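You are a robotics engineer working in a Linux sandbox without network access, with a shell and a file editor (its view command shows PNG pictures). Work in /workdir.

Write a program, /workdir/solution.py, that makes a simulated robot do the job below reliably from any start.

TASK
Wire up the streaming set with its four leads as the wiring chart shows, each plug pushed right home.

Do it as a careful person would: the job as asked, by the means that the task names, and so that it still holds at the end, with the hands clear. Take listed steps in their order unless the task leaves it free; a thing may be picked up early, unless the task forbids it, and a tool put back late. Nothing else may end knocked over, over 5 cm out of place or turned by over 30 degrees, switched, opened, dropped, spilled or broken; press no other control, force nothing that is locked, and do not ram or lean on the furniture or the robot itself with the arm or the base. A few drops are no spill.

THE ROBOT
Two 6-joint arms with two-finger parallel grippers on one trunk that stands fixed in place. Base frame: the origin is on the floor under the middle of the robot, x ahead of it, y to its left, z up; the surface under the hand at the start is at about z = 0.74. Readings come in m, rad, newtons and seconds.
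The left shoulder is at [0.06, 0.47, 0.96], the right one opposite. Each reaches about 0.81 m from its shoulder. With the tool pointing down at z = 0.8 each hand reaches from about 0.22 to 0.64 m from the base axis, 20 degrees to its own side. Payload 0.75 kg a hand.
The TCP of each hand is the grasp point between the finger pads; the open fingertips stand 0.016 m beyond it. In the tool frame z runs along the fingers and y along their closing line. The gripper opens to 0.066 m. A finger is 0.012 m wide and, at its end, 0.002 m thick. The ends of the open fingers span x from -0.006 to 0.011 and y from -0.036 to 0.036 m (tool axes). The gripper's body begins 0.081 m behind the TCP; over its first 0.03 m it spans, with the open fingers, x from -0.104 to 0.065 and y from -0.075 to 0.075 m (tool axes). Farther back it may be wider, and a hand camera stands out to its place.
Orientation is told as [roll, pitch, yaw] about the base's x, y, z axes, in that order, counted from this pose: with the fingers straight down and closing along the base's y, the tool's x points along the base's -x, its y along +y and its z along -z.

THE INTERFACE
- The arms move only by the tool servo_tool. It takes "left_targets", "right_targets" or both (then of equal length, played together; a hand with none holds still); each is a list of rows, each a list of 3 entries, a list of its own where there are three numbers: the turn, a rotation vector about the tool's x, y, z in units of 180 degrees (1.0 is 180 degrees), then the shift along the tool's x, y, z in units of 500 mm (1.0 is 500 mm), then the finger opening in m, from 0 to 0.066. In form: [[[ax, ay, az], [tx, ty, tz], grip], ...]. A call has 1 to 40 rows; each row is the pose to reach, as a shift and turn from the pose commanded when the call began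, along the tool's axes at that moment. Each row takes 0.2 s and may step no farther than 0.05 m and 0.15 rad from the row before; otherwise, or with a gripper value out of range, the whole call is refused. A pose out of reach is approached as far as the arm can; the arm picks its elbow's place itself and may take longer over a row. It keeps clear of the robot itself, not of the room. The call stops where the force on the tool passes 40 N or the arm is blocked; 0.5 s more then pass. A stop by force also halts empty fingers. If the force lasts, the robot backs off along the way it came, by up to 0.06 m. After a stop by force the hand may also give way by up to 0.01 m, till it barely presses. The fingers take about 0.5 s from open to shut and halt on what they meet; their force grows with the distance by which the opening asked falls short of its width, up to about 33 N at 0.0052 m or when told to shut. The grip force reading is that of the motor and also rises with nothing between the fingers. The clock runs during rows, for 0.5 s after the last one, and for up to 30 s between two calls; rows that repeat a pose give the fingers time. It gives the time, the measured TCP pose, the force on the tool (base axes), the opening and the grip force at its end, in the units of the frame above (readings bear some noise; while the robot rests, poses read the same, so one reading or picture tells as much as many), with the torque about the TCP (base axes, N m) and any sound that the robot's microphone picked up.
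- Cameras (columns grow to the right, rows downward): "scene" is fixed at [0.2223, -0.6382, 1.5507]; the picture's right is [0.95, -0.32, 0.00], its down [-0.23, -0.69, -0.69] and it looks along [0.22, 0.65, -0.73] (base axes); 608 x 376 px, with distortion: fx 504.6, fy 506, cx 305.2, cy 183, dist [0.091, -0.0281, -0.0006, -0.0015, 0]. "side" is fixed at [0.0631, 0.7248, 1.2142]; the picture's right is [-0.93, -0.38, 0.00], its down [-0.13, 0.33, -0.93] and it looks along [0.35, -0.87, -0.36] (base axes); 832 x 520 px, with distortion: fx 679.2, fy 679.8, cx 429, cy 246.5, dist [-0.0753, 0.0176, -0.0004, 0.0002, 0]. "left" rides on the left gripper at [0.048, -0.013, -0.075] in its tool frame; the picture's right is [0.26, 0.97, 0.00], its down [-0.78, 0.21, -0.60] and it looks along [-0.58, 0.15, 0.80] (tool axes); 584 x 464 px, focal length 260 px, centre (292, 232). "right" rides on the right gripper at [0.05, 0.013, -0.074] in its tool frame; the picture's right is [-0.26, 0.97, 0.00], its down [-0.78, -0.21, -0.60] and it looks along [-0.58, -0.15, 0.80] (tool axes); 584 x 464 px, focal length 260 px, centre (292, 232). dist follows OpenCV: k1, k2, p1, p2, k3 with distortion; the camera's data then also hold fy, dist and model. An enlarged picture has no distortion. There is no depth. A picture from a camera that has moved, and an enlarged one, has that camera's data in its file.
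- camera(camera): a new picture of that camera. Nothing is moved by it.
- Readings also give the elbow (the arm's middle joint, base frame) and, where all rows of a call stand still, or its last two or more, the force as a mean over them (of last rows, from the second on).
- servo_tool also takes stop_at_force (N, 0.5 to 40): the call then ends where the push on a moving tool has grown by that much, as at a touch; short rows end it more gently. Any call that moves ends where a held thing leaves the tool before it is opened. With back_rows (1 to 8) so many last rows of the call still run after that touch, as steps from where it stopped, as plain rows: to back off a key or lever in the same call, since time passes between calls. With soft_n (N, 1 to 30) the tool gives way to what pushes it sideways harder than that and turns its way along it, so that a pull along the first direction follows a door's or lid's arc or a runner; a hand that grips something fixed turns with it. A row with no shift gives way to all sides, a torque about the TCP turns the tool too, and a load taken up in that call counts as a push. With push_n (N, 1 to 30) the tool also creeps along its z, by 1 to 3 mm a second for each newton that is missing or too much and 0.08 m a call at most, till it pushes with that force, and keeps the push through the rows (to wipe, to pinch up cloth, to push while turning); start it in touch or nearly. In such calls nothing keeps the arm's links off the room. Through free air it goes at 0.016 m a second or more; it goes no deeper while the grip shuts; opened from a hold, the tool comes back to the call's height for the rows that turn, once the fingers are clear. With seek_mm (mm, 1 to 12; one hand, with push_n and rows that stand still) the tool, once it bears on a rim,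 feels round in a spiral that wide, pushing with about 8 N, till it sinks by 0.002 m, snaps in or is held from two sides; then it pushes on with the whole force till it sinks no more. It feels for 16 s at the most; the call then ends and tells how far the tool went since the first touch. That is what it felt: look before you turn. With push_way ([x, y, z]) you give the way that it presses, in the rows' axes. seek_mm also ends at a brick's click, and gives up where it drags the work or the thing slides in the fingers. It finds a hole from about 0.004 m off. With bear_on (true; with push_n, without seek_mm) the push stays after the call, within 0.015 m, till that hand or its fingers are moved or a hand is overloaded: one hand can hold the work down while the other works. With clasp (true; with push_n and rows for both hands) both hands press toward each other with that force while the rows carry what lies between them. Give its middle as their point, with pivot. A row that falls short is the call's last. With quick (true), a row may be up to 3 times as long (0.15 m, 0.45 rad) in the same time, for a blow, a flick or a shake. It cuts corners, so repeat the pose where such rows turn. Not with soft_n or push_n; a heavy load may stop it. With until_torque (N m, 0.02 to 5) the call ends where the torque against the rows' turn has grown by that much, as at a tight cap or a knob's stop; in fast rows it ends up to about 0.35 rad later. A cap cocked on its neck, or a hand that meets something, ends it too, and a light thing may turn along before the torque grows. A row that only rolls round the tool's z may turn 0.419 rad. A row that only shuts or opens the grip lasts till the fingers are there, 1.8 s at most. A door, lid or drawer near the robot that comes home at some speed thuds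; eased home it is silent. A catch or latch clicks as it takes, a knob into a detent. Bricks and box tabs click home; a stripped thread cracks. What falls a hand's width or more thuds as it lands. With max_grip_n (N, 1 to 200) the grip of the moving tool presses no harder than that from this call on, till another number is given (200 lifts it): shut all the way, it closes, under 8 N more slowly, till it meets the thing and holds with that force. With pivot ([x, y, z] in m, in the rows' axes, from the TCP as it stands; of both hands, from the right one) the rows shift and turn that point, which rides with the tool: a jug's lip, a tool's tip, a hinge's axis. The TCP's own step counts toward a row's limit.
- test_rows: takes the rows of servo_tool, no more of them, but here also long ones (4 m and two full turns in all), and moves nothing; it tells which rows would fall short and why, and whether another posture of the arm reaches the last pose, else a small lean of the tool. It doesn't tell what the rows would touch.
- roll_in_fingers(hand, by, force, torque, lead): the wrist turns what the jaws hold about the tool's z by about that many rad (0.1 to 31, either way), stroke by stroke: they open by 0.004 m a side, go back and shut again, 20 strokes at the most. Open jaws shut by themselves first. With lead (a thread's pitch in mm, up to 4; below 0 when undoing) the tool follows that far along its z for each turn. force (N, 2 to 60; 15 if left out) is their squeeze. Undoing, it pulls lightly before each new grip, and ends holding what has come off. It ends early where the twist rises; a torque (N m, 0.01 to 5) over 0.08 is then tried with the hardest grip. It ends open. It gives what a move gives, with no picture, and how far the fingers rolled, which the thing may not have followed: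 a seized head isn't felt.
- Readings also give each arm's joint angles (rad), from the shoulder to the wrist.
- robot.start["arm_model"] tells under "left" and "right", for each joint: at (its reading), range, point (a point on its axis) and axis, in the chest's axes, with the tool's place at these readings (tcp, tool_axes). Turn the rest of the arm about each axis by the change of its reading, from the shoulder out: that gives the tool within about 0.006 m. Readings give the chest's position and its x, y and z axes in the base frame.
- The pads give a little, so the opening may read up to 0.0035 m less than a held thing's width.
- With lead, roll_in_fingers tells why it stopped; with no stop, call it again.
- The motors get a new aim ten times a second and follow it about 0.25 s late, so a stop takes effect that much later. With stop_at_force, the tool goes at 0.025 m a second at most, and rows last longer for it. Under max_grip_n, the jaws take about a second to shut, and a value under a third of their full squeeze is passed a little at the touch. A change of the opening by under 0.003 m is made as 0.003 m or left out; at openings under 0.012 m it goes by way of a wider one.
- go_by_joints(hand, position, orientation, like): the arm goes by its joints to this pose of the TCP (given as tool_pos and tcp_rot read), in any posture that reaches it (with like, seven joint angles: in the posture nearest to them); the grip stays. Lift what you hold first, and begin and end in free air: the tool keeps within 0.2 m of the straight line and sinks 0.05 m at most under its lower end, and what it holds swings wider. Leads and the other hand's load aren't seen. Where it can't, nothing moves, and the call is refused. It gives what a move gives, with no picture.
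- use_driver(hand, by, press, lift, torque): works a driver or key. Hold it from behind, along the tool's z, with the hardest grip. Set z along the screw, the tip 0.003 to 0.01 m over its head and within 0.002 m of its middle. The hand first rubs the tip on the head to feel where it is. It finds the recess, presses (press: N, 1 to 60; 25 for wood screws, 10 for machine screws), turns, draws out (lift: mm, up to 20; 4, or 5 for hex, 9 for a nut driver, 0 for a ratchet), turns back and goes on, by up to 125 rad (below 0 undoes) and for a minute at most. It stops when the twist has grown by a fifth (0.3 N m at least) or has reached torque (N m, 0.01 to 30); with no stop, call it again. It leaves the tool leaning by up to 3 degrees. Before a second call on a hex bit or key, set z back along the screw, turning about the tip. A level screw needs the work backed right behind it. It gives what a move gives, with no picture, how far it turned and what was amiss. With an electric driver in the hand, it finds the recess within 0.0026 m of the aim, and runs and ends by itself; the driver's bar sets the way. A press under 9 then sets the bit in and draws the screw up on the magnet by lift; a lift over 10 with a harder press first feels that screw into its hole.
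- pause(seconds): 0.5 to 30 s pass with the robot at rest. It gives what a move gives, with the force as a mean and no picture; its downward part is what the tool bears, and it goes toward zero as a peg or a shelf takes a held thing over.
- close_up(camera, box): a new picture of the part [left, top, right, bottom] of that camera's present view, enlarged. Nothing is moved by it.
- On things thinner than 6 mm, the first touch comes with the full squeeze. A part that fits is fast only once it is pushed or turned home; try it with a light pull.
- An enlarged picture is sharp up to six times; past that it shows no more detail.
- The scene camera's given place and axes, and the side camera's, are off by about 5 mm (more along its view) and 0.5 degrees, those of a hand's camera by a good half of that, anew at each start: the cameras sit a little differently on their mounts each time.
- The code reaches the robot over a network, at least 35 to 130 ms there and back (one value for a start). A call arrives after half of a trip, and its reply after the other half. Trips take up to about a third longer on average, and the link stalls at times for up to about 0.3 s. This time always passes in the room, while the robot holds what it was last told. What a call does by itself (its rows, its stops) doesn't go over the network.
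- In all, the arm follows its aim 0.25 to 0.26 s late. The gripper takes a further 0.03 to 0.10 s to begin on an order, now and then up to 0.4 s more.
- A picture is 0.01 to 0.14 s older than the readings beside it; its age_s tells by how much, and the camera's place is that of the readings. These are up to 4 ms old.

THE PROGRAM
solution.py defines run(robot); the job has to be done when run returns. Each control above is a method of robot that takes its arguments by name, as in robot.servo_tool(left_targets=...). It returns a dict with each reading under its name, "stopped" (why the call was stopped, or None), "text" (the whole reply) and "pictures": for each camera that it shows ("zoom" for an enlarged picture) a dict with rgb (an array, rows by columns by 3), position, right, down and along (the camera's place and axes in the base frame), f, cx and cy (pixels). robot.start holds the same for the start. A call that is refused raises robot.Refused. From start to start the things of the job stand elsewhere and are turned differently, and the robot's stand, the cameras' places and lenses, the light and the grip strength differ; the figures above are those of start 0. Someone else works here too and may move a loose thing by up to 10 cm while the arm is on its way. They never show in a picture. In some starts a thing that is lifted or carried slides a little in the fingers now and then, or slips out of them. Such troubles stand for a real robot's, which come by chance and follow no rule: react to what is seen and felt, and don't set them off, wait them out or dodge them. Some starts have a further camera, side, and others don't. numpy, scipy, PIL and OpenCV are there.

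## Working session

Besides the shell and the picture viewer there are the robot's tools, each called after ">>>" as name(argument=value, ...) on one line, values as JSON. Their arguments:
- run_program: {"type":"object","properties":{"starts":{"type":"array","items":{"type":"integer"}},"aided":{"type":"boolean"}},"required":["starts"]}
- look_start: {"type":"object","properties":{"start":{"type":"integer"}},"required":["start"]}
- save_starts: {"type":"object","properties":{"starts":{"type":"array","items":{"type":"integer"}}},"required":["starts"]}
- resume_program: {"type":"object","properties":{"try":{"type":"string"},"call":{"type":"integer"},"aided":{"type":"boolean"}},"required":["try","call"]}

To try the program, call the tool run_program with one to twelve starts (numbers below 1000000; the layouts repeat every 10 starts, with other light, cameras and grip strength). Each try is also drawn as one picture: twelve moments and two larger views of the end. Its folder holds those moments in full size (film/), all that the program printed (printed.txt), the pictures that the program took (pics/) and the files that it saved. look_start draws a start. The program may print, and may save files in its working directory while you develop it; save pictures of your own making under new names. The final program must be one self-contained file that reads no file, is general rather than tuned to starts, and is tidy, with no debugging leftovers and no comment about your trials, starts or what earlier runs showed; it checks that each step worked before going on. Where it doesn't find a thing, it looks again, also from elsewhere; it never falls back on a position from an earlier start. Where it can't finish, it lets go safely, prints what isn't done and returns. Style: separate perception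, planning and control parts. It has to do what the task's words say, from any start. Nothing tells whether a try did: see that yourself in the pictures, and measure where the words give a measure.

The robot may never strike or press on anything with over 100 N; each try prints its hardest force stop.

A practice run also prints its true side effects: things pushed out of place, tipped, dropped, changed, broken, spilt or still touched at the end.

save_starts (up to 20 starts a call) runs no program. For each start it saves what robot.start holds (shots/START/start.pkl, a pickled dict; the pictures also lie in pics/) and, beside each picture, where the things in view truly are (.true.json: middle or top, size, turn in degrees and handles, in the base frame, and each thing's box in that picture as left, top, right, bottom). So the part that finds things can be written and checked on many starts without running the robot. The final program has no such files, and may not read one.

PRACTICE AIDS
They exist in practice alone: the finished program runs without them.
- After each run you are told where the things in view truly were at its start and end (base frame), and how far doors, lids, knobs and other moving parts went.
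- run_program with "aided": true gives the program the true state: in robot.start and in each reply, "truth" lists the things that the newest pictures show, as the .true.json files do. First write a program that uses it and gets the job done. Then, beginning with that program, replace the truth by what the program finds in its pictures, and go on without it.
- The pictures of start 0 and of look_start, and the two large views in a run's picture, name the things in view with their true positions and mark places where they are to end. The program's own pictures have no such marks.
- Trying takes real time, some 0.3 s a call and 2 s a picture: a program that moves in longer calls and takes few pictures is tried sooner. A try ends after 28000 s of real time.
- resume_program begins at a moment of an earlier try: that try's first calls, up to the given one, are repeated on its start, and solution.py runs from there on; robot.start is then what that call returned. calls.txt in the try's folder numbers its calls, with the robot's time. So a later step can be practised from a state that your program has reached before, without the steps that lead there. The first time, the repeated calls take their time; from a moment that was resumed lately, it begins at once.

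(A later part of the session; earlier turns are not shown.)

>>> run_program(starts=[120,121,122,125,126,127])

```text
start 120: the program ran to its end; ended at 555 s after 540 calls; force stops 0; side effects: none; picture: runs/022_start120/film.png
truly, at the start (base frame, m): video lead middle [0.271, 0.126, 0.743]; video plug middle [0.389, 0.165, 0.745], turned -85.0 degrees; video plug middle [0.394, 0.109, 0.745], turned -85.0 degrees; network lead middle [0.326, 0.031, 0.743]; network plug middle [0.452, 0.03, 0.746], turned -104.0 degrees; network plug middle [0.438, -0.025, 0.746], turned -104.0 degrees; sound lead middle [0.303, -0.119, 0.745]; sound plug middle [0.408, -0.071, 0.745], turned -84.0 degrees; sound plug middle [0.436, -0.112, 0.745], turned -79.0 degrees; usb lead middle [0.299, -0.157, 0.743]; usb plug middle [0.424, -0.178, 0.745], turned -108.0 degrees; usb plug middle [0.396, -0.226, 0.745], turned -110.0 degrees; worn stick module middle [0.405, -0.39, 0.757], turned -90.0 degrees; game cartridge middle [0.325, 0.365, 0.748], turned -6.0 degrees; new stick module middle [0.439, -0.52, 0.775], turned -89.0 degrees; portable drive middle [0.455, 0.365, 0.748], turned 5.0 degrees
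truly, at the end (base frame, m): video lead middle [0.362, 0.077, 0.765]; video plug middle [0.478, 0.135, 0.787], turned -90.0 degrees; video plug middle [0.478, 0.016, 0.787], turned -90.0 degrees; network lead middle [0.38, -0.037, 0.766]; network plug middle [0.482, 0.085, 0.787], turned -90.0 degrees; network plug middle [0.482, -0.16, 0.787], turned -90.0 degrees; sound lead middle [0.369, -0.147, 0.767]; sound plug middle [0.483, -0.062, 0.787], turned -90.0 degrees; sound plug middle [0.483, -0.238, 0.787], turned -90.0 degrees; usb lead middle [0.363, -0.15, 0.764]; usb plug middle [0.479, -0.1, 0.787], turned -90.0 degrees; usb plug middle [0.479, -0.2, 0.787], turned -89.0 degrees; game cartridge middle [0.325, 0.365, 0.748], turned -6.0 degrees; worn stick module middle [0.405, -0.39, 0.757], turned -90.0 degrees; portable drive middle [0.455, 0.365, 0.748], turned 5.0 degrees; brown postal box right front ear middle [0.288, 0.469, 0.741], turned to -0.0 degrees (shut 90.0, open 0.0)
truly, parts that move: brown postal box right front ear turns from 90 (shut) to 0 (open) degrees: -0 at the start, -0 to -0 on the way, -0 at the end; brown postal box right side turns from 90 (shut) to 0 (open) degrees: 0 at the start, 0 to 0 on the way, 0 at the end
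Setback: the usb plug is not between the fingers.
Setback: the video plug is not between the fingers.
Setback: the held thing left the tool.
Setback: the sound plug is not between the fingers.
Setback: the sound plug is not between the fingers.
All eight plugs are home.

start 121: the program ran to its end; ended at 521 s after 531 calls; force stops 1, the hardest at 40 N; side effects: none; picture: runs/022_start121/film.png
truly, at the start (base frame, m): video lead middle [0.27, 0.018, 0.743]; video plug middle [0.379, 0.077, 0.745], turned -75.0 degrees; video plug middle [0.394, 0.023, 0.745], turned -75.0 degrees; network lead middle [0.268, -0.067, 0.743]; network plug middle [0.387, -0.027, 0.746], turned -84.0 degrees; network plug middle [0.393, -0.083, 0.746], turned -84.0 degrees; sound lead middle [0.326, -0.29, 0.743]; sound plug middle [0.408, -0.194, 0.745], turned -53.0 degrees; sound plug middle [0.442, -0.239, 0.745], turned -53.0 degrees; usb lead middle [0.326, -0.406, 0.743]; usb plug middle [0.427, -0.336, 0.745], turned -68.0 degrees; usb plug middle [0.448, -0.388, 0.745], turned -68.0 degrees; worn stick module middle [0.405, -0.49, 0.757], turned -90.0 degrees; left lock ring middle [0.439, -0.62, 0.774], turned -90.0 degrees; new stick module middle [0.439, -0.62, 0.775], turned -89.0 degrees; game cartridge middle [0.325, 0.265, 0.748], turned -6.0 degrees
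truly, at the end (base frame, m): video lead middle [0.363, -0.025, 0.766]; video plug middle [0.478, 0.036, 0.787], turned -91.0 degrees; video plug middle [0.478, -0.084, 0.787], turned -90.0 degrees; network lead middle [0.379, -0.138, 0.767]; network plug middle [0.483, -0.015, 0.787], turned -90.0 degrees; network plug middle [0.482, -0.26, 0.787], turned -90.0 degrees; sound lead middle [0.369, -0.247, 0.764]; sound plug middle [0.483, -0.162, 0.787], turned -90.0 degrees; sound plug middle [0.482, -0.338, 0.787], turned -90.0 degrees; usb lead middle [0.365, -0.251, 0.763]; usb plug middle [0.48, -0.2, 0.787], turned -90.0 degrees; usb plug middle [0.48, -0.3, 0.787], turned -90.0 degrees; brown postal box right front ear middle [0.288, 0.369, 0.741], turned to -0.0 degrees (shut 90.0, open 0.0); game cartridge middle [0.325, 0.265, 0.748], turned -6.0 degrees; brown postal box right side middle [0.378, 0.369, 0.741], turned to 0.0 degrees (shut 90.0, open 0.0); brown postal box front wall middle [0.29, 0.48, 0.741], turned to -0.0 degrees (shut 90.0, open 0.0)
truly, parts that move: brown postal box right side turns from 90 (shut) to 0 (open) degrees: 0 at the start, 0 to 0 on the way, 0 at the end; brown postal box right back ear turns from 90 (shut) to 0 (open) degrees: 0 at the start, 0 to 0 on the way, 0 at the end; brown postal box right front ear turns from 90 (shut) to 0 (open) degrees: -0 at the start, -0 to -0 on the way, -0 at the end; brown postal box front wall turns from 90 (shut) to 0 (open) degrees: -0 at the start, -0 to -0 on the way, -0 at the end
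Setback: the sound plug is not between the fingers.
Setback: the usb plug is not between the fingers.
Setback: the sound plug is not between the fingers.
Setback: the sound plug is not between the fingers.
All eight plugs are home.

start 122: the program ran to its end; ended at 550 s after 497 calls; force stops 0; side effects: none; picture: runs/022_start122/film.png
truly, at the start (base frame, m): video lead middle [0.314, 0.286, 0.743]; video plug middle [0.436, 0.305, 0.745], turned -94.0 degrees; video plug middle [0.432, 0.25, 0.745], turned -94.0 degrees; network lead middle [0.294, 0.12, 0.743]; network plug middle [0.419, 0.113, 0.746], turned -106.0 degrees; network plug middle [0.404, 0.059, 0.746], turned -106.0 degrees; sound lead middle [0.269, -0.06, 0.743]; sound plug middle [0.39, -0.024, 0.745], turned -87.0 degrees; sound plug middle [0.394, -0.08, 0.745], turned -87.0 degrees; usb lead middle [0.269, -0.182, 0.743]; usb plug middle [0.385, -0.14, 0.745], turned -83.0 degrees; usb plug middle [0.392, -0.195, 0.745], turned -83.0 degrees; worn stick module middle [0.405, -0.34, 0.757], turned -90.0 degrees; game cartridge middle [0.325, 0.415, 0.748], turned -6.0 degrees; portable drive middle [0.455, 0.415, 0.748], turned 5.0 degrees; new stick module middle [0.439, -0.47, 0.775], turned -89.0 degrees
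truly, at the end (base frame, m): video lead middle [0.362, 0.125, 0.765]; video plug middle [0.478, 0.185, 0.787], turned -90.0 degrees; video plug middle [0.478, 0.066, 0.787], turned -90.0 degrees; network lead middle [0.379, 0.013, 0.767]; network plug middle [0.482, 0.135, 0.787], turned -90.0 degrees; network plug middle [0.482, -0.11, 0.787], turned -90.0 degrees; sound lead middle [0.369, -0.101, 0.766]; sound plug middle [0.483, -0.012, 0.787], turned -90.0 degrees; sound plug middle [0.483, -0.188, 0.787], turned -90.0 degrees; usb lead middle [0.363, -0.106, 0.764]; usb plug middle [0.479, -0.051, 0.787], turned -89.0 degrees; usb plug middle [0.479, -0.15, 0.787], turned -89.0 degrees; worn stick module middle [0.405, -0.34, 0.757], turned -90.0 degrees; game cartridge middle [0.325, 0.415, 0.748], turned -6.0 degrees; new stick module middle [0.439, -0.47, 0.775], turned -89.0 degrees; portable drive middle [0.455, 0.415, 0.748], turned 5.0 degrees
truly, parts that move: brown postal box right front ear turns from 90 (shut) to 0 (open) degrees: -0 at the start, -0 to -0 on the way, -0 at the end; brown postal box right side turns from 90 (shut) to 0 (open) degrees: 0 at the start, 0 to 0 on the way, 0 at the end; brown postal box right back ear turns from 90 (shut) to 0 (open) degrees: 0 at the start, 0 to 0 on the way, 0 at the end
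Setback: the sound plug is not between the fingers.
Setback: the held thing left the tool.
Setback: the usb plug is not between the fingers.
Setback: the sound plug is not between the fingers.
Setback: the sound plug is not between the fingers.
Setback: a pose is out of the right hand's reach.
All eight plugs are home.

start 125: the program ran to its end; ended at 435 s after 421 calls; force stops 0; side effects: none; picture: runs/022_start125/film.png
truly, at the start (base frame, m): video lead middle [0.324, 0.169, 0.743]; video plug middle [0.434, 0.226, 0.745], turned -75.0 degrees; video plug middle [0.448, 0.172, 0.745], turned -75.0 degrees; network lead middle [0.288, 0.027, 0.743]; network plug middle [0.403, 0.078, 0.746], turned -79.0 degrees; network plug middle [0.414, 0.023, 0.746], turned -79.0 degrees; sound lead middle [0.301, -0.195, 0.743]; sound plug middle [0.4, -0.117, 0.745], turned -64.0 degrees; sound plug middle [0.424, -0.167, 0.745], turned -64.0 degrees; usb lead middle [0.299, -0.311, 0.743]; usb plug middle [0.407, -0.251, 0.745], turned -74.0 degrees; usb plug middle [0.422, -0.305, 0.745], turned -74.0 degrees; game cartridge middle [0.325, 0.365, 0.748], turned -6.0 degrees; portable drive middle [0.455, 0.365, 0.748], turned 5.0 degrees; worn stick module middle [0.405, -0.39, 0.757], turned -90.0 degrees; brown postal box right side middle [0.378, 0.469, 0.741], turned to 0.0 degrees (shut 90.0, open 0.0)
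truly, at the end (base frame, m): video lead middle [0.362, 0.074, 0.764]; video plug middle [0.478, 0.135, 0.787], turned -90.0 degrees; video plug middle [0.478, 0.016, 0.786], turned -90.0 degrees; network lead middle [0.379, -0.039, 0.767]; network plug middle [0.482, 0.085, 0.787], turned -90.0 degrees; network plug middle [0.482, -0.16, 0.788], turned -89.0 degrees; sound lead middle [0.369, -0.15, 0.765]; sound plug middle [0.483, -0.062, 0.787], turned -90.0 degrees; sound plug middle [0.483, -0.238, 0.787], turned -90.0 degrees; usb lead middle [0.363, -0.15, 0.765]; usb plug middle [0.479, -0.1, 0.787], turned -90.0 degrees; usb plug middle [0.479, -0.2, 0.787], turned -89.0 degrees; game cartridge middle [0.325, 0.365, 0.748], turned -6.0 degrees; worn stick module middle [0.405, -0.39, 0.757], turned -90.0 degrees; portable drive middle [0.455, 0.365, 0.748], turned 5.0 degrees; brown postal box right front ear middle [0.288, 0.469, 0.741], turned to -0.0 degrees (shut 90.0, open 0.0)
truly, parts that move: brown postal box right side turns from 90 (shut) to 0 (open) degrees: 0 at the start, 0 to 0 on the way, 0 at the end; brown postal box right front ear turns from 90 (shut) to 0 (open) degrees: -0 at the start, -0 to -0 on the way, -0 at the end; brown postal box right back ear turns from 90 (shut) to 0 (open) degrees: 0 at the start, 0 to 0 on the way, 0 at the end
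Setback: the network plug is not between the fingers.
All eight plugs are home.

start 126: the program ran to its end; ended at 1353 s after 1171 calls; force stops 0; side effects: none; picture: runs/022_start126/film.png
truly, at the start (base frame, m): video lead middle [0.287, 0.177, 0.743]; video plug middle [0.404, 0.218, 0.745], turned -83.0 degrees; video plug middle [0.41, 0.163, 0.745], turned -83.0 degrees; network lead middle [0.279, 0.017, 0.743]; network plug middle [0.403, 0.037, 0.746], turned -94.0 degrees; network plug middle [0.399, -0.019, 0.746], turned -94.0 degrees; sound lead middle [0.311, -0.121, 0.743]; sound plug middle [0.427, -0.073, 0.745], turned -83.0 degrees; sound plug middle [0.438, -0.129, 0.745], turned -81.0 degrees; usb lead middle [0.259, -0.155, 0.743]; usb plug middle [0.376, -0.194, 0.745], turned -117.0 degrees; usb plug middle [0.348, -0.24, 0.745], turned -121.0 degrees; game cartridge middle [0.325, 0.365, 0.748], turned -6.0 degrees; portable drive middle [0.455, 0.365, 0.748], turned 5.0 degrees
truly, at the end (base frame, m): video lead middle [0.373, 0.076, 0.768]; video plug middle [0.478, 0.016, 0.787], turned -90.0 degrees; video plug middle [0.478, 0.135, 0.788], turned -89.0 degrees; network lead middle [0.381, -0.036, 0.764]; network plug middle [0.482, 0.085, 0.786], turned -90.0 degrees; network plug middle [0.482, -0.16, 0.788], turned -90.0 degrees; sound lead middle [0.353, -0.106, 0.755]; sound plug middle [0.483, -0.062, 0.787], turned -90.0 degrees; sound plug middle [0.448, -0.189, 0.781], turned -113.0 degrees; usb lead middle [0.363, -0.149, 0.764]; usb plug middle [0.479, -0.1, 0.787], turned -89.0 degrees; usb plug middle [0.479, -0.2, 0.786], turned -90.0 degrees; game cartridge middle [0.325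, 0.365, 0.748], turned -6.0 degrees; worn stick module middle [0.405, -0.39, 0.757], turned -90.0 degrees; portable drive middle [0.455, 0.365, 0.748], turned 5.0 degrees; brown postal box right front ear middle [0.288, 0.469, 0.741], turned to -0.0 degrees (shut 90.0, open 0.0)
truly, parts that move: brown postal box right front ear turns from 90 (shut) to 0 (open) degrees: -0 at the start, -0 to -0 on the way, -0 at the end; brown postal box right side turns from 90 (shut) to 0 (open) degrees: 0 at the start, 0 to 0 on the way, 0 at the end; brown postal box right back ear turns from 90 (shut) to 0 (open) degrees: 0 at the start, 0 to 0 on the way, 0 at the end
Setback: the sound plug is not between the fingers.
Setback: the video plug is not between the fingers.
Setback: the usb plug is not between the fingers.
Setback: the sound plug is not between the fingers.
Not plugged home: computer LINE.

start 127: the program ran to its end; ended at 491 s after 515 calls; force stops 0; side effects: none; picture: runs/022_start127/film.png
truly, at the start (base frame, m): video lead middle [0.3, 0.189, 0.743]; video plug middle [0.423, 0.205, 0.745], turned -96.0 degrees; video plug middle [0.417, 0.149, 0.745], turned -96.0 degrees; network lead middle [0.272, -0.042, 0.743]; network plug middle [0.359, 0.048, 0.746], turned -57.0 degrees; network plug middle [0.39, 0.001, 0.746], turned -57.0 degrees; sound lead middle [0.318, -0.152, 0.743]; sound plug middle [0.422, -0.082, 0.745], turned -69.0 degrees; sound plug middle [0.442, -0.135, 0.745], turned -69.0 degrees; usb lead middle [0.304, -0.295, 0.743]; usb plug middle [0.412, -0.234, 0.745], turned -74.0 degrees; usb plug middle [0.428, -0.288, 0.745], turned -74.0 degrees; game cartridge middle [0.325, 0.365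, 0.748], turned -6.0 degrees; worn stick module middle [0.405, -0.39, 0.757], turned -90.0 degrees; portable drive middle [0.455, 0.365, 0.748], turned 5.0 degrees
truly, at the end (base frame, m): video lead middle [0.362, 0.076, 0.765]; video plug middle [0.478, 0.135, 0.788], turned -89.0 degrees; video plug middle [0.478, 0.016, 0.787], turned -90.0 degrees; network lead middle [0.379, -0.039, 0.767]; network plug middle [0.482, 0.085, 0.787], turned -90.0 degrees; network plug middle [0.482, -0.16, 0.788], turned -90.0 degrees; sound lead middle [0.369, -0.149, 0.765]; sound plug middle [0.483, -0.062, 0.787], turned -90.0 degrees; sound plug middle [0.483, -0.238, 0.787], turned -90.0 degrees; usb lead middle [0.373, -0.161, 0.767]; usb plug middle [0.479, -0.2, 0.787], turned -91.0 degrees; usb plug middle [0.48, -0.1, 0.787], turned -90.0 degrees; game cartridge middle [0.325, 0.365, 0.748], turned -6.0 degrees; worn stick module middle [0.405, -0.39, 0.757], turned -90.0 degrees; portable drive middle [0.455, 0.365, 0.748], turned 5.0 degrees; brown postal box right front ear middle [0.288, 0.47, 0.741], turned to -0.0 degrees (shut 90.0, open 0.0)
truly, parts that move: brown postal box right side turns from 90 (shut) to 0 (open) degrees: 0 at the start, 0 to 0 on the way, 0 at the end; brown postal box right back ear turns from 90 (shut) to 0 (open) degrees: 0 at the start, 0 to 0 on the way, 0 at the end; brown postal box front wall turns from 90 (shut) to 0 (open) degrees: -0 at the start, -0 to -0 on the way, -0 at the end; brown postal box right front ear turns from 90 (shut) to 0 (open) degrees: -0 at the start, -0 to -0 on the way, -0 at the end
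Setback: the network plug is not between the fingers.
Setback: the network plug is not between the fingers.
Setback: the network plug is not between the fingers.
All eight plugs are home.
```

```bash
cd /workdir; python jobs.py 022_start120 022_start122; python jobs.py 022_start126 | cut -c1-1500; grep -h -B3 'held thing left' runs/022_start12[02]/notes.txt | grep -v PRINT | cut -c1-150
```

```text
022_start120 18:s(-88,-47,7)R22/27>caSOUND 57:u(-98,-205,-19)R22/27>coUSB 68:DROP 71:!the usb plug is not between the fingers. 76:n(-43,57,-13)L21/27>csNET 118:v(-100,134,5)L23/27>caIN 132:DROP 135:!the video plug is not between the finger 140:v(-105,190,8)L23/27>csVIDEO 178:u(-69,-156,-18)R22/27>caUSB 191:!the held thing left the tool. 196:u(-97,-204,-19)R22/27>coUSB 236:s(-51,-91,7)R22/27>coLINE 247:DROP 250:!the sound plug is not between the finger 255:s(-34,-118,-10)R30/22>MOVE[-60,-106] 272:s(-72,-105,-11)R22/27>coLINE 283:DROP 286:!the sound plug is not between the finger 291:u(-36,-139,-5)R22/27>caUSB WD 348:n(-57,1,-17)R21/27>coNET 391:v(-79,96,2)L23/27>caIN 394:v(-36,72,21)L24/32>caIN 430:s(-50,-175,-33)R53/27>MOVE[-61,-229] out46 448:s(-75,-222,-25)R22/27>coLINE again 514:NONE 514:NONE 539:NONE 539:NONE
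022_start122 18:s(-106,-49,4)R22/27>caSOUND 29:DROP 32:!the sound plug is not between the finger 37:n(-76,89,-17)L21/27>csNET 81:v(-57,281,-5)L21/17>csVIDEO 93:!the held thing left the tool. 98:u(-109,-166,7)R22/27>coUSB 110:DROP 113:!the usb plug is not between the fingers. 118:s(-104,-51,0)R22/27>caSOUND 129:DROP 132:!the sound plug is not between the finger 137:u(-57,-181,-13)R22/27>caUSB 173:u(-102,-222,7)R22/27>coUSB 214:s(-103,-107,3)R22/27>coLINE 225:DROP 228:!the sound plug is not between the finger 233:s(-99,-115,-1)R22/27>coLINE 269:n(-92,34,-16)L21/27>MOVE[-111,-2] 287:v(-61,224,-4)L22/22>caIN 324:n(-115,-6,-44)L21/27>MOVE[-137,-35] 326:n(-103,-23,-56)R17/12>coNET 331:n(-103,-25,-57)L21/27>MOVE[-137,-36] out15 349:n(-142,-39,-52)R21/27>coNET 352:!a pose is out of the right hand's reach. 352:v(-55,263,-11)L21/17>csVIDEO 395:n(-144,-39,-51)R20/22>coNET out7 435:s(-82,-48,29)R22/27>caSOUND 471:NONE 471:NONE 496:NONE 496:NONE
022_start126 20:s(-70,-50,6)R22/27>caSOUND 31:DROP 34:!the sound plug is not between the finger 39:n(-92,62,-3)L21/27>csNET 80:v(-84,188,6)L23/27>caIN 91:DROP 94:!the video plug is not between the finger 99:v(-72,135,-5)L23/27>csVIDEO 143:u(-118,-172,-28)R22/27>coUSB 155:DROP 158:!the usb plug is not between the fingers. 163:u(-73,-182,-30)R22/27>caUSB 201:u(-143,-222,-19)R22/27>coUSB 205:s(-69,-48,2)R22/27>caSOUND 250:u(-132,-235,-43)R22/27>coUSB 290:s(-59,-106,3)R22/27>coLINE 292:s(-41,-113,1)R22/27>coLINE 303:DROP 306:!the sound plug is not between the finger 370:n(-94,4,-23)R21/27>coNET 416:s(-36,-163,-15)R54/32>MOVE[-60,-227] 438:v(-88,244,21)L23/27>caIN 475:NONE 475:NONE 482:s(-37,-163,-16)R56/40>MOVE[-60,-227] 486:s(-36,-163,-15)R56/40>MOVE[-60,-227] 490:s(-30,-164,-15)R64/32>MOVE[-60,-227] 494:s(-31,-164,-16)R63/27>MOVE[-60,-227] 498:s(-33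,-164,-16)R56/40>MOVE[-60,-227] 502:s(-31,-164,-16)R63/27>MOVE[-60,-227] 506:s(-36,-163,-15)R56/40>MOVE[-60,-227] 510:s(-35,-163,-15)R54/32>MOVE[-60,-227] 514:s(-36,-163,-15)R54/32>MOVE[-60,-227] 518:s(-36,-163,-15)R54/32>MOVE[-60,-227] 522:s(-37,-163,-15)R54/32>MOVE[-60,-227] 526:s(-30,-164,-15)R66/40>MOVE[-60,-227] 530:s(-31,-165,-16)R64/32>MOVE[-60,-227] 534:s(-37,-163,-15)R54/32>MOVE[-60,-227] 538:s(-35,-163,-15)R63/27>MOVE[-60,-227] 542:s(-36,-163,-15)R54/32>MOVE[-60,-227] 546:s(-31,-164,-16)R64/32>MOVE[-60,-227] 550:s(-35,-164,-15)R63/27>MOVE[-60,-227] 554:s(-36,-163,-15)R56/40>MOVE[-60,-227] 558:s(-36,-163,-15)R56/40>MOVE[-60,
[189 201s]   go right [ -84.6 -148.7    0.5    0.3  -27.1  -18.5] err [-0.2 -1.2 -0.9 -0.   0.3  0.3] F [3.6, 3.8, -3.7] q [1.83, 0.67]
[189 201s]  ENTER capture USB
[190 201s]   held 0.97 [-2.5  0.3  1.   0.6  0.2  1. ] in set [ -64.1 -156.2  -12.2    0.8    0.4  -17. ]
[191 203s]    >> ['stopped in row 5 (right hand): the held thing left the tool; the commanded pose is now the measured one']
--
[91 105s]   go left [-67.2 280.3   3.   -0.  -17.2  -3.8] err [ 0.1  0.3  0.8 -0.2  0.1  0.2] F [4.0, -1.5, -4.1] q [2.12, 0.38]
[91 105s]  ENTER console VIDEO
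[92 105s]   held 0.97 [-1.5 -0.1  0.4  0.1 -0.1  0.1] in set [-47.9 279.4  -9.1  -0.4   0.2  -3.8]
[93 107s]    >> ['stopped in row 5 (left hand): the held thing left the tool; the commanded pose is now the measured one']
```

```bash
cd /workdir; ls; wc -l src/*; cat mk.sh; cat tail.py; cat drop.py; cat stress.py
```

```text
ba3.pkl
ba4.pkl
brief.sh
cv.py
dev.py
drop.py
e.py
exp1.py
exp2.py
exp3.py
held.pkl
hv.py
jobs.py
mk.sh
mont.py
mounts.pkl
old
pics
poses0.pkl
poses1.pkl
pv.py
reach.py
replay11.py
restore.py
runs
seg.sh
shots
solution.py
src
start0
state11.pkl
stats.py
stress.py
t1.py
t10.py
t11.py
t2.py
t3.py
t4.py
t5.py
t6.py
t7.py
t8.py
t9.py
tail.py
v
viewlog.py
x2.npy
  286 src/a_base.py
  415 src/b_vision.py
  202 src/c_plan.py
  602 src/d_control.py
 1505 total
#!/bin/sh
cat /workdir/src/*.py /workdir/tail.py $1 > /workdir/solution.py


# ---------------- development only ----------------
import pickle as _pk, io as _io, os as _os, time as _time, traceback as _tb
from scipy.spatial.transform import Rotation as _R
np.set_printoptions(suppress=True,precision=1,linewidth=220)
def _show(T): return np.r_[T[:3,3]*1000,_R.from_matrix(T[:3,:3]).as_euler('xyz',degrees=True)]
_LOG=[];_NOTES=[];_STATE={'t':0};_SNAPS={};_VIEWS=[]
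def _p(*a): _NOTES.append(' '.join(str(x) for x in (f"[{len(_LOG)-1} {_STATE['t']:.0f}s]",*a)))
class _Rec:
    def __init__(s,r):
        s._r=r;s.start=r.start;s.Refused=r.Refused;_LOG.append(('start',{},s._pack(r.start)))
    def _pack(s,rep):
        rep=dict(rep);rep['pictures']={k:{**p,'rgb':cv2.imencode('.png',p['rgb'])[1]} for k,p in (rep.get('pictures') or {}).items() if k!='scene' and k!='side'};return rep
    def __getattr__(s,n):
        def f(**k):
            rep=getattr(s._r,n)(**k);_LOG.append((n,k,s._pack(rep)));_STATE['t']=rep.get('time_s',_STATE['t'])
            x=[l for l in rep['text'].split('\n') if l.startswith(('heard','stopped','the '))]
            if x: _p('   >>',x)
            return rep
        return f
class _Pk(_pk.Pickler):
    def persistent_id(s,o):
        if isinstance(o,_Rec): return 'robot'
        if isinstance(o,type) and globals().get(o.__name__) is o and o is not Counter: return o.__name__
def _snap(w):
    b=_io.BytesIO();e=[h.eases for h in w.hands];l=[h.lens for h in w.hands];r=[h.arm.reply for h in w.hands]
    for h in w.hands: h.eases={};h.lens={**h.lens,'rgb':np.broadcast_to(np.uint8(0),h.lens['rgb'].shape)[...,:0]};h.arm.reply={}
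    _Pk(b).dump(w);_SNAPS[len(_LOG)-1]=b.getvalue()
    for h,x,y,z in zip(w.hands,e,l,r): h.eases=x;h.lens=y;h.arm.reply=z
def _load(run,call,robot):
    class U(_pk.Unpickler):
        def persistent_load(s,n): return robot if n=='robot' else globals()[n]
    return U(_io.BytesIO(_pk.load(open(f'/workdir/runs/{run}/snaps.pkl','rb'))[call])).load()
def _wrap(owner,name,after,before=None):
    g=globals() if owner is None else None
    f=g[name] if g else getattr(owner,name)
    def w(*a,**k):
        if before: before(*a,**k)
        r=f(*a,**k)
        if after: after(r,*a,**k)
        return r
    if g: g[name]=w
    else: setattr(owner,name,w)
def _pl(ps): return ' '.join(f"{p.kind[0]}({middle_of(p)[0]*1e3:.0f},{middle_of(p)[1]*1e3:.0f},{heading(p.pose)/DEG:.0f}|{p.share:.2f})" for p in ps)
def _F(h): return h.arm.reply[h.arm.side+'_wrist_force']
_wrap(Hand,'go',lambda r,h,*P,**k:_p('  go',h.arm.side,_show(P[-1]@FINGERS_DOWN),'err',_show(h.pose@FINGERS_DOWN)-_show(P[-1]@FINGERS_DOWN),'F',_F(h),'q',h.arm.joints[[2,4]].round(2).tolist()))
_wrap(Hand,'set_grip',lambda r,h,*a,**k:_p('  grip',round(a[0],4),h.arm.gap,h.arm.reply[h.arm.side+'_grasp_force'],_show(h.pose@FINGERS_DOWN)))
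def _nudge(r,h,shift,force=0,*a,**k):
    i=_STATE['ins'];_p('  nudge',np.array(shift)*1e3,force,'tip',i.tip*1e3,_show(i.hold.pose)[3:],'F',_F(h),'pinch',i.offset(i.hold.pinch)[1:]*1e3,round(i.hold.pinch[0]*1e3,1))
_wrap(Hand,'nudge',_nudge)
_wrap(Insertion,'line_up',None,lambda i:_STATE.update(ins=i))
_wrap(Insertion,'withdraw',None,lambda i:_p(' WITHDRAW'))
_wrap(Wiring,'plug_in',None,lambda w,s:(_STATE.update(socket=s),_snap(w),_p(' ENTER',s.name)))
_wrap(Insertion,'press',lambda r,i,*a:_p(' PRESSED',r,i.snapped),lambda i,*a:(_STATE.update(ins=i),_p(' PRESS',i.tip*1e3)))
_wrap(Wiring,'put_back',None,lambda w:_p('PUT BACK'))
_wrap(Wiring,'push_again',None,lambda w,s:(_STATE.update(socket=s),_p('PUSH AGAIN',s.name)))
_wrap(Wiring,'step',None,lambda w:(_STATE.update(w=w),_snap(w)))
_wrap(Wiring,'observe',lambda r,w,*a,**k:_p('  loose',_pl(w.bench.loose)))
_wrap(None,'fit_fingers',lambda r,v,g,P:_p('  fingers',round(r.share,2),_show(inv(P)@r.pose)))
_wrap(None,'find_plugs',lambda r,*a:_p('  plugs',_pl(r)))
_wrap(None,'stand_off',lambda r,v,c,s:_p(' STANDOFF',s.name,r and round(r*1e3,1),round(_STATE['best'].share,2),_show(inv(c@seat_of(s))@_STATE['best'].pose)))
_wrap(None,'plan_job',lambda j,*a:_p('JOB',j and (j.socket.name if j.place is None else ('MOVE',_show(j.place)),j.grasp.hand.arm.side,_show(j.grasp.pose@FINGERS_DOWN)[[0,4]],round(j.grasp.opening*1e3),_pl([j.plug])),f"cpu {_time.process_time()-_STATE['cpu']:.1f}"),lambda *a:_STATE.update(cpu=_time.process_time()))
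def _cords(c,sights,plug):
    _STATE.setdefault('cords',[]).append((len(_LOG)-1,plug.kind,plug.pose,c,[cam for v,cam in sights]));_p('  cords',len(c))
_wrap(None,'find_cords',_cords)
def _out(w,plug,grasp,*a):
    d=np.linalg.norm((drawn_out(plug,grasp.pose,w.bench.cords_round(plug))-plug.pose@grasp.pose)[:3,3])
    if d>1e-4: _p(' WAYOUT',round(d*1e3))
_wrap(Wiring,'close_on',None,_out)
def _locate(h,view,search=False,_f=Hand.locate):
    H=h.pose;r=_f(h,view,search);_p('  locate',r,_STATE['set'],_show(h.pose@FINGERS_DOWN)-_show(H@FINGERS_DOWN));return r
Hand.locate=_locate
_wrap(None,'fit_set',lambda r,*a:_STATE.update(set=(round(float(r.share),2),int(r.count))))
_wrap(None,'find_set',lambda r,*a:_STATE.update(set=('find',round(float(r.share),2),int(r.count))))
_wrap(None,'best_plug_fit',lambda r,*a,**k:_STATE.update(best=r))
def _measure(o,_f=Hold.measure):
    held=o.held;_f(o);_VIEWS.append((len(_LOG)-1,o.kind,o.hand.camera,o.hand.mount,o.held,o.hand.arm.gap,o.hand.cast,_STATE.get('socket') and _STATE['socket'].name))
    _p('  held',round(_STATE['best'].share,2),_show(inv(held)@o.held),'in set',_show(o.pose))
Hold.measure=_measure
_print=print
def print(*a): _p('PRINT',*a);_print(*a)
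def _guarded(f,robot):
    t=_time.time()
    try: f(_Rec(robot))
    except Exception: _p(_tb.format_exc());raise
    finally:
        _p('real',round(_time.time()-t),'cpu',round(_time.process_time()))
        _pk.dump(_LOG,open('out.pkl','wb'));_pk.dump(_SNAPS,open('snaps.pkl','wb'));_pk.dump(_VIEWS,open('views.pkl','wb'));_pk.dump(_STATE.get('cords'),open('cords.pkl','wb'));open('notes.txt','w').write('\n'.join(_NOTES)+'\n')
_run=run
def run(robot): _guarded(_run,robot)
# dev only: let some plugs fall on their way, to try the recovery
def _dropping(f):
    def g(w,socket):
        if 'rng' not in _STATE: _STATE['rng']=np.random.default_rng(int(abs(w.hands[0].arm.chain.zero.sum())*1e4));_STATE['drops']=0
        r=_STATE['rng']
        if _STATE['drops']<4 and r.random()<0.4:
            _STATE['drops']+=1;h=w.hold.hand;end=Insertion(w.hold,socket).before(0.02);s=r.random()
            P=between(h.pose,end,s);P[2,3]=r.choice([0.042,0.042,0.02]) if s<0.85 else end[2,3];h.travel(P)
            _p('DROP',_show(w.hold.pose));h.set_grip(0.04);h.arm.ramp(h.arm.joints+h.arm.lead,2);h.set_grip(0)
        return f(w,socket)
    return g
Wiring.plug_in=_dropping(Wiring.plug_in)
# dev only: a random order of work, so that plugs get under cords
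def _stress(f):
    def g(hands,bench):
        if 'bias' not in _STATE:
            r=np.random.default_rng(int(abs(hands[0].arm.chain.zero.sum())*1e4));_STATE['bias']=Counter({s:r.uniform(0,8) for s in SOCKETS})
        keep=bench.setbacks;bench.setbacks=keep+_STATE['bias']
        try: return f(hands,bench)
        finally: bench.setbacks=keep
    return g
plan_job=_stress(plan_job)
```

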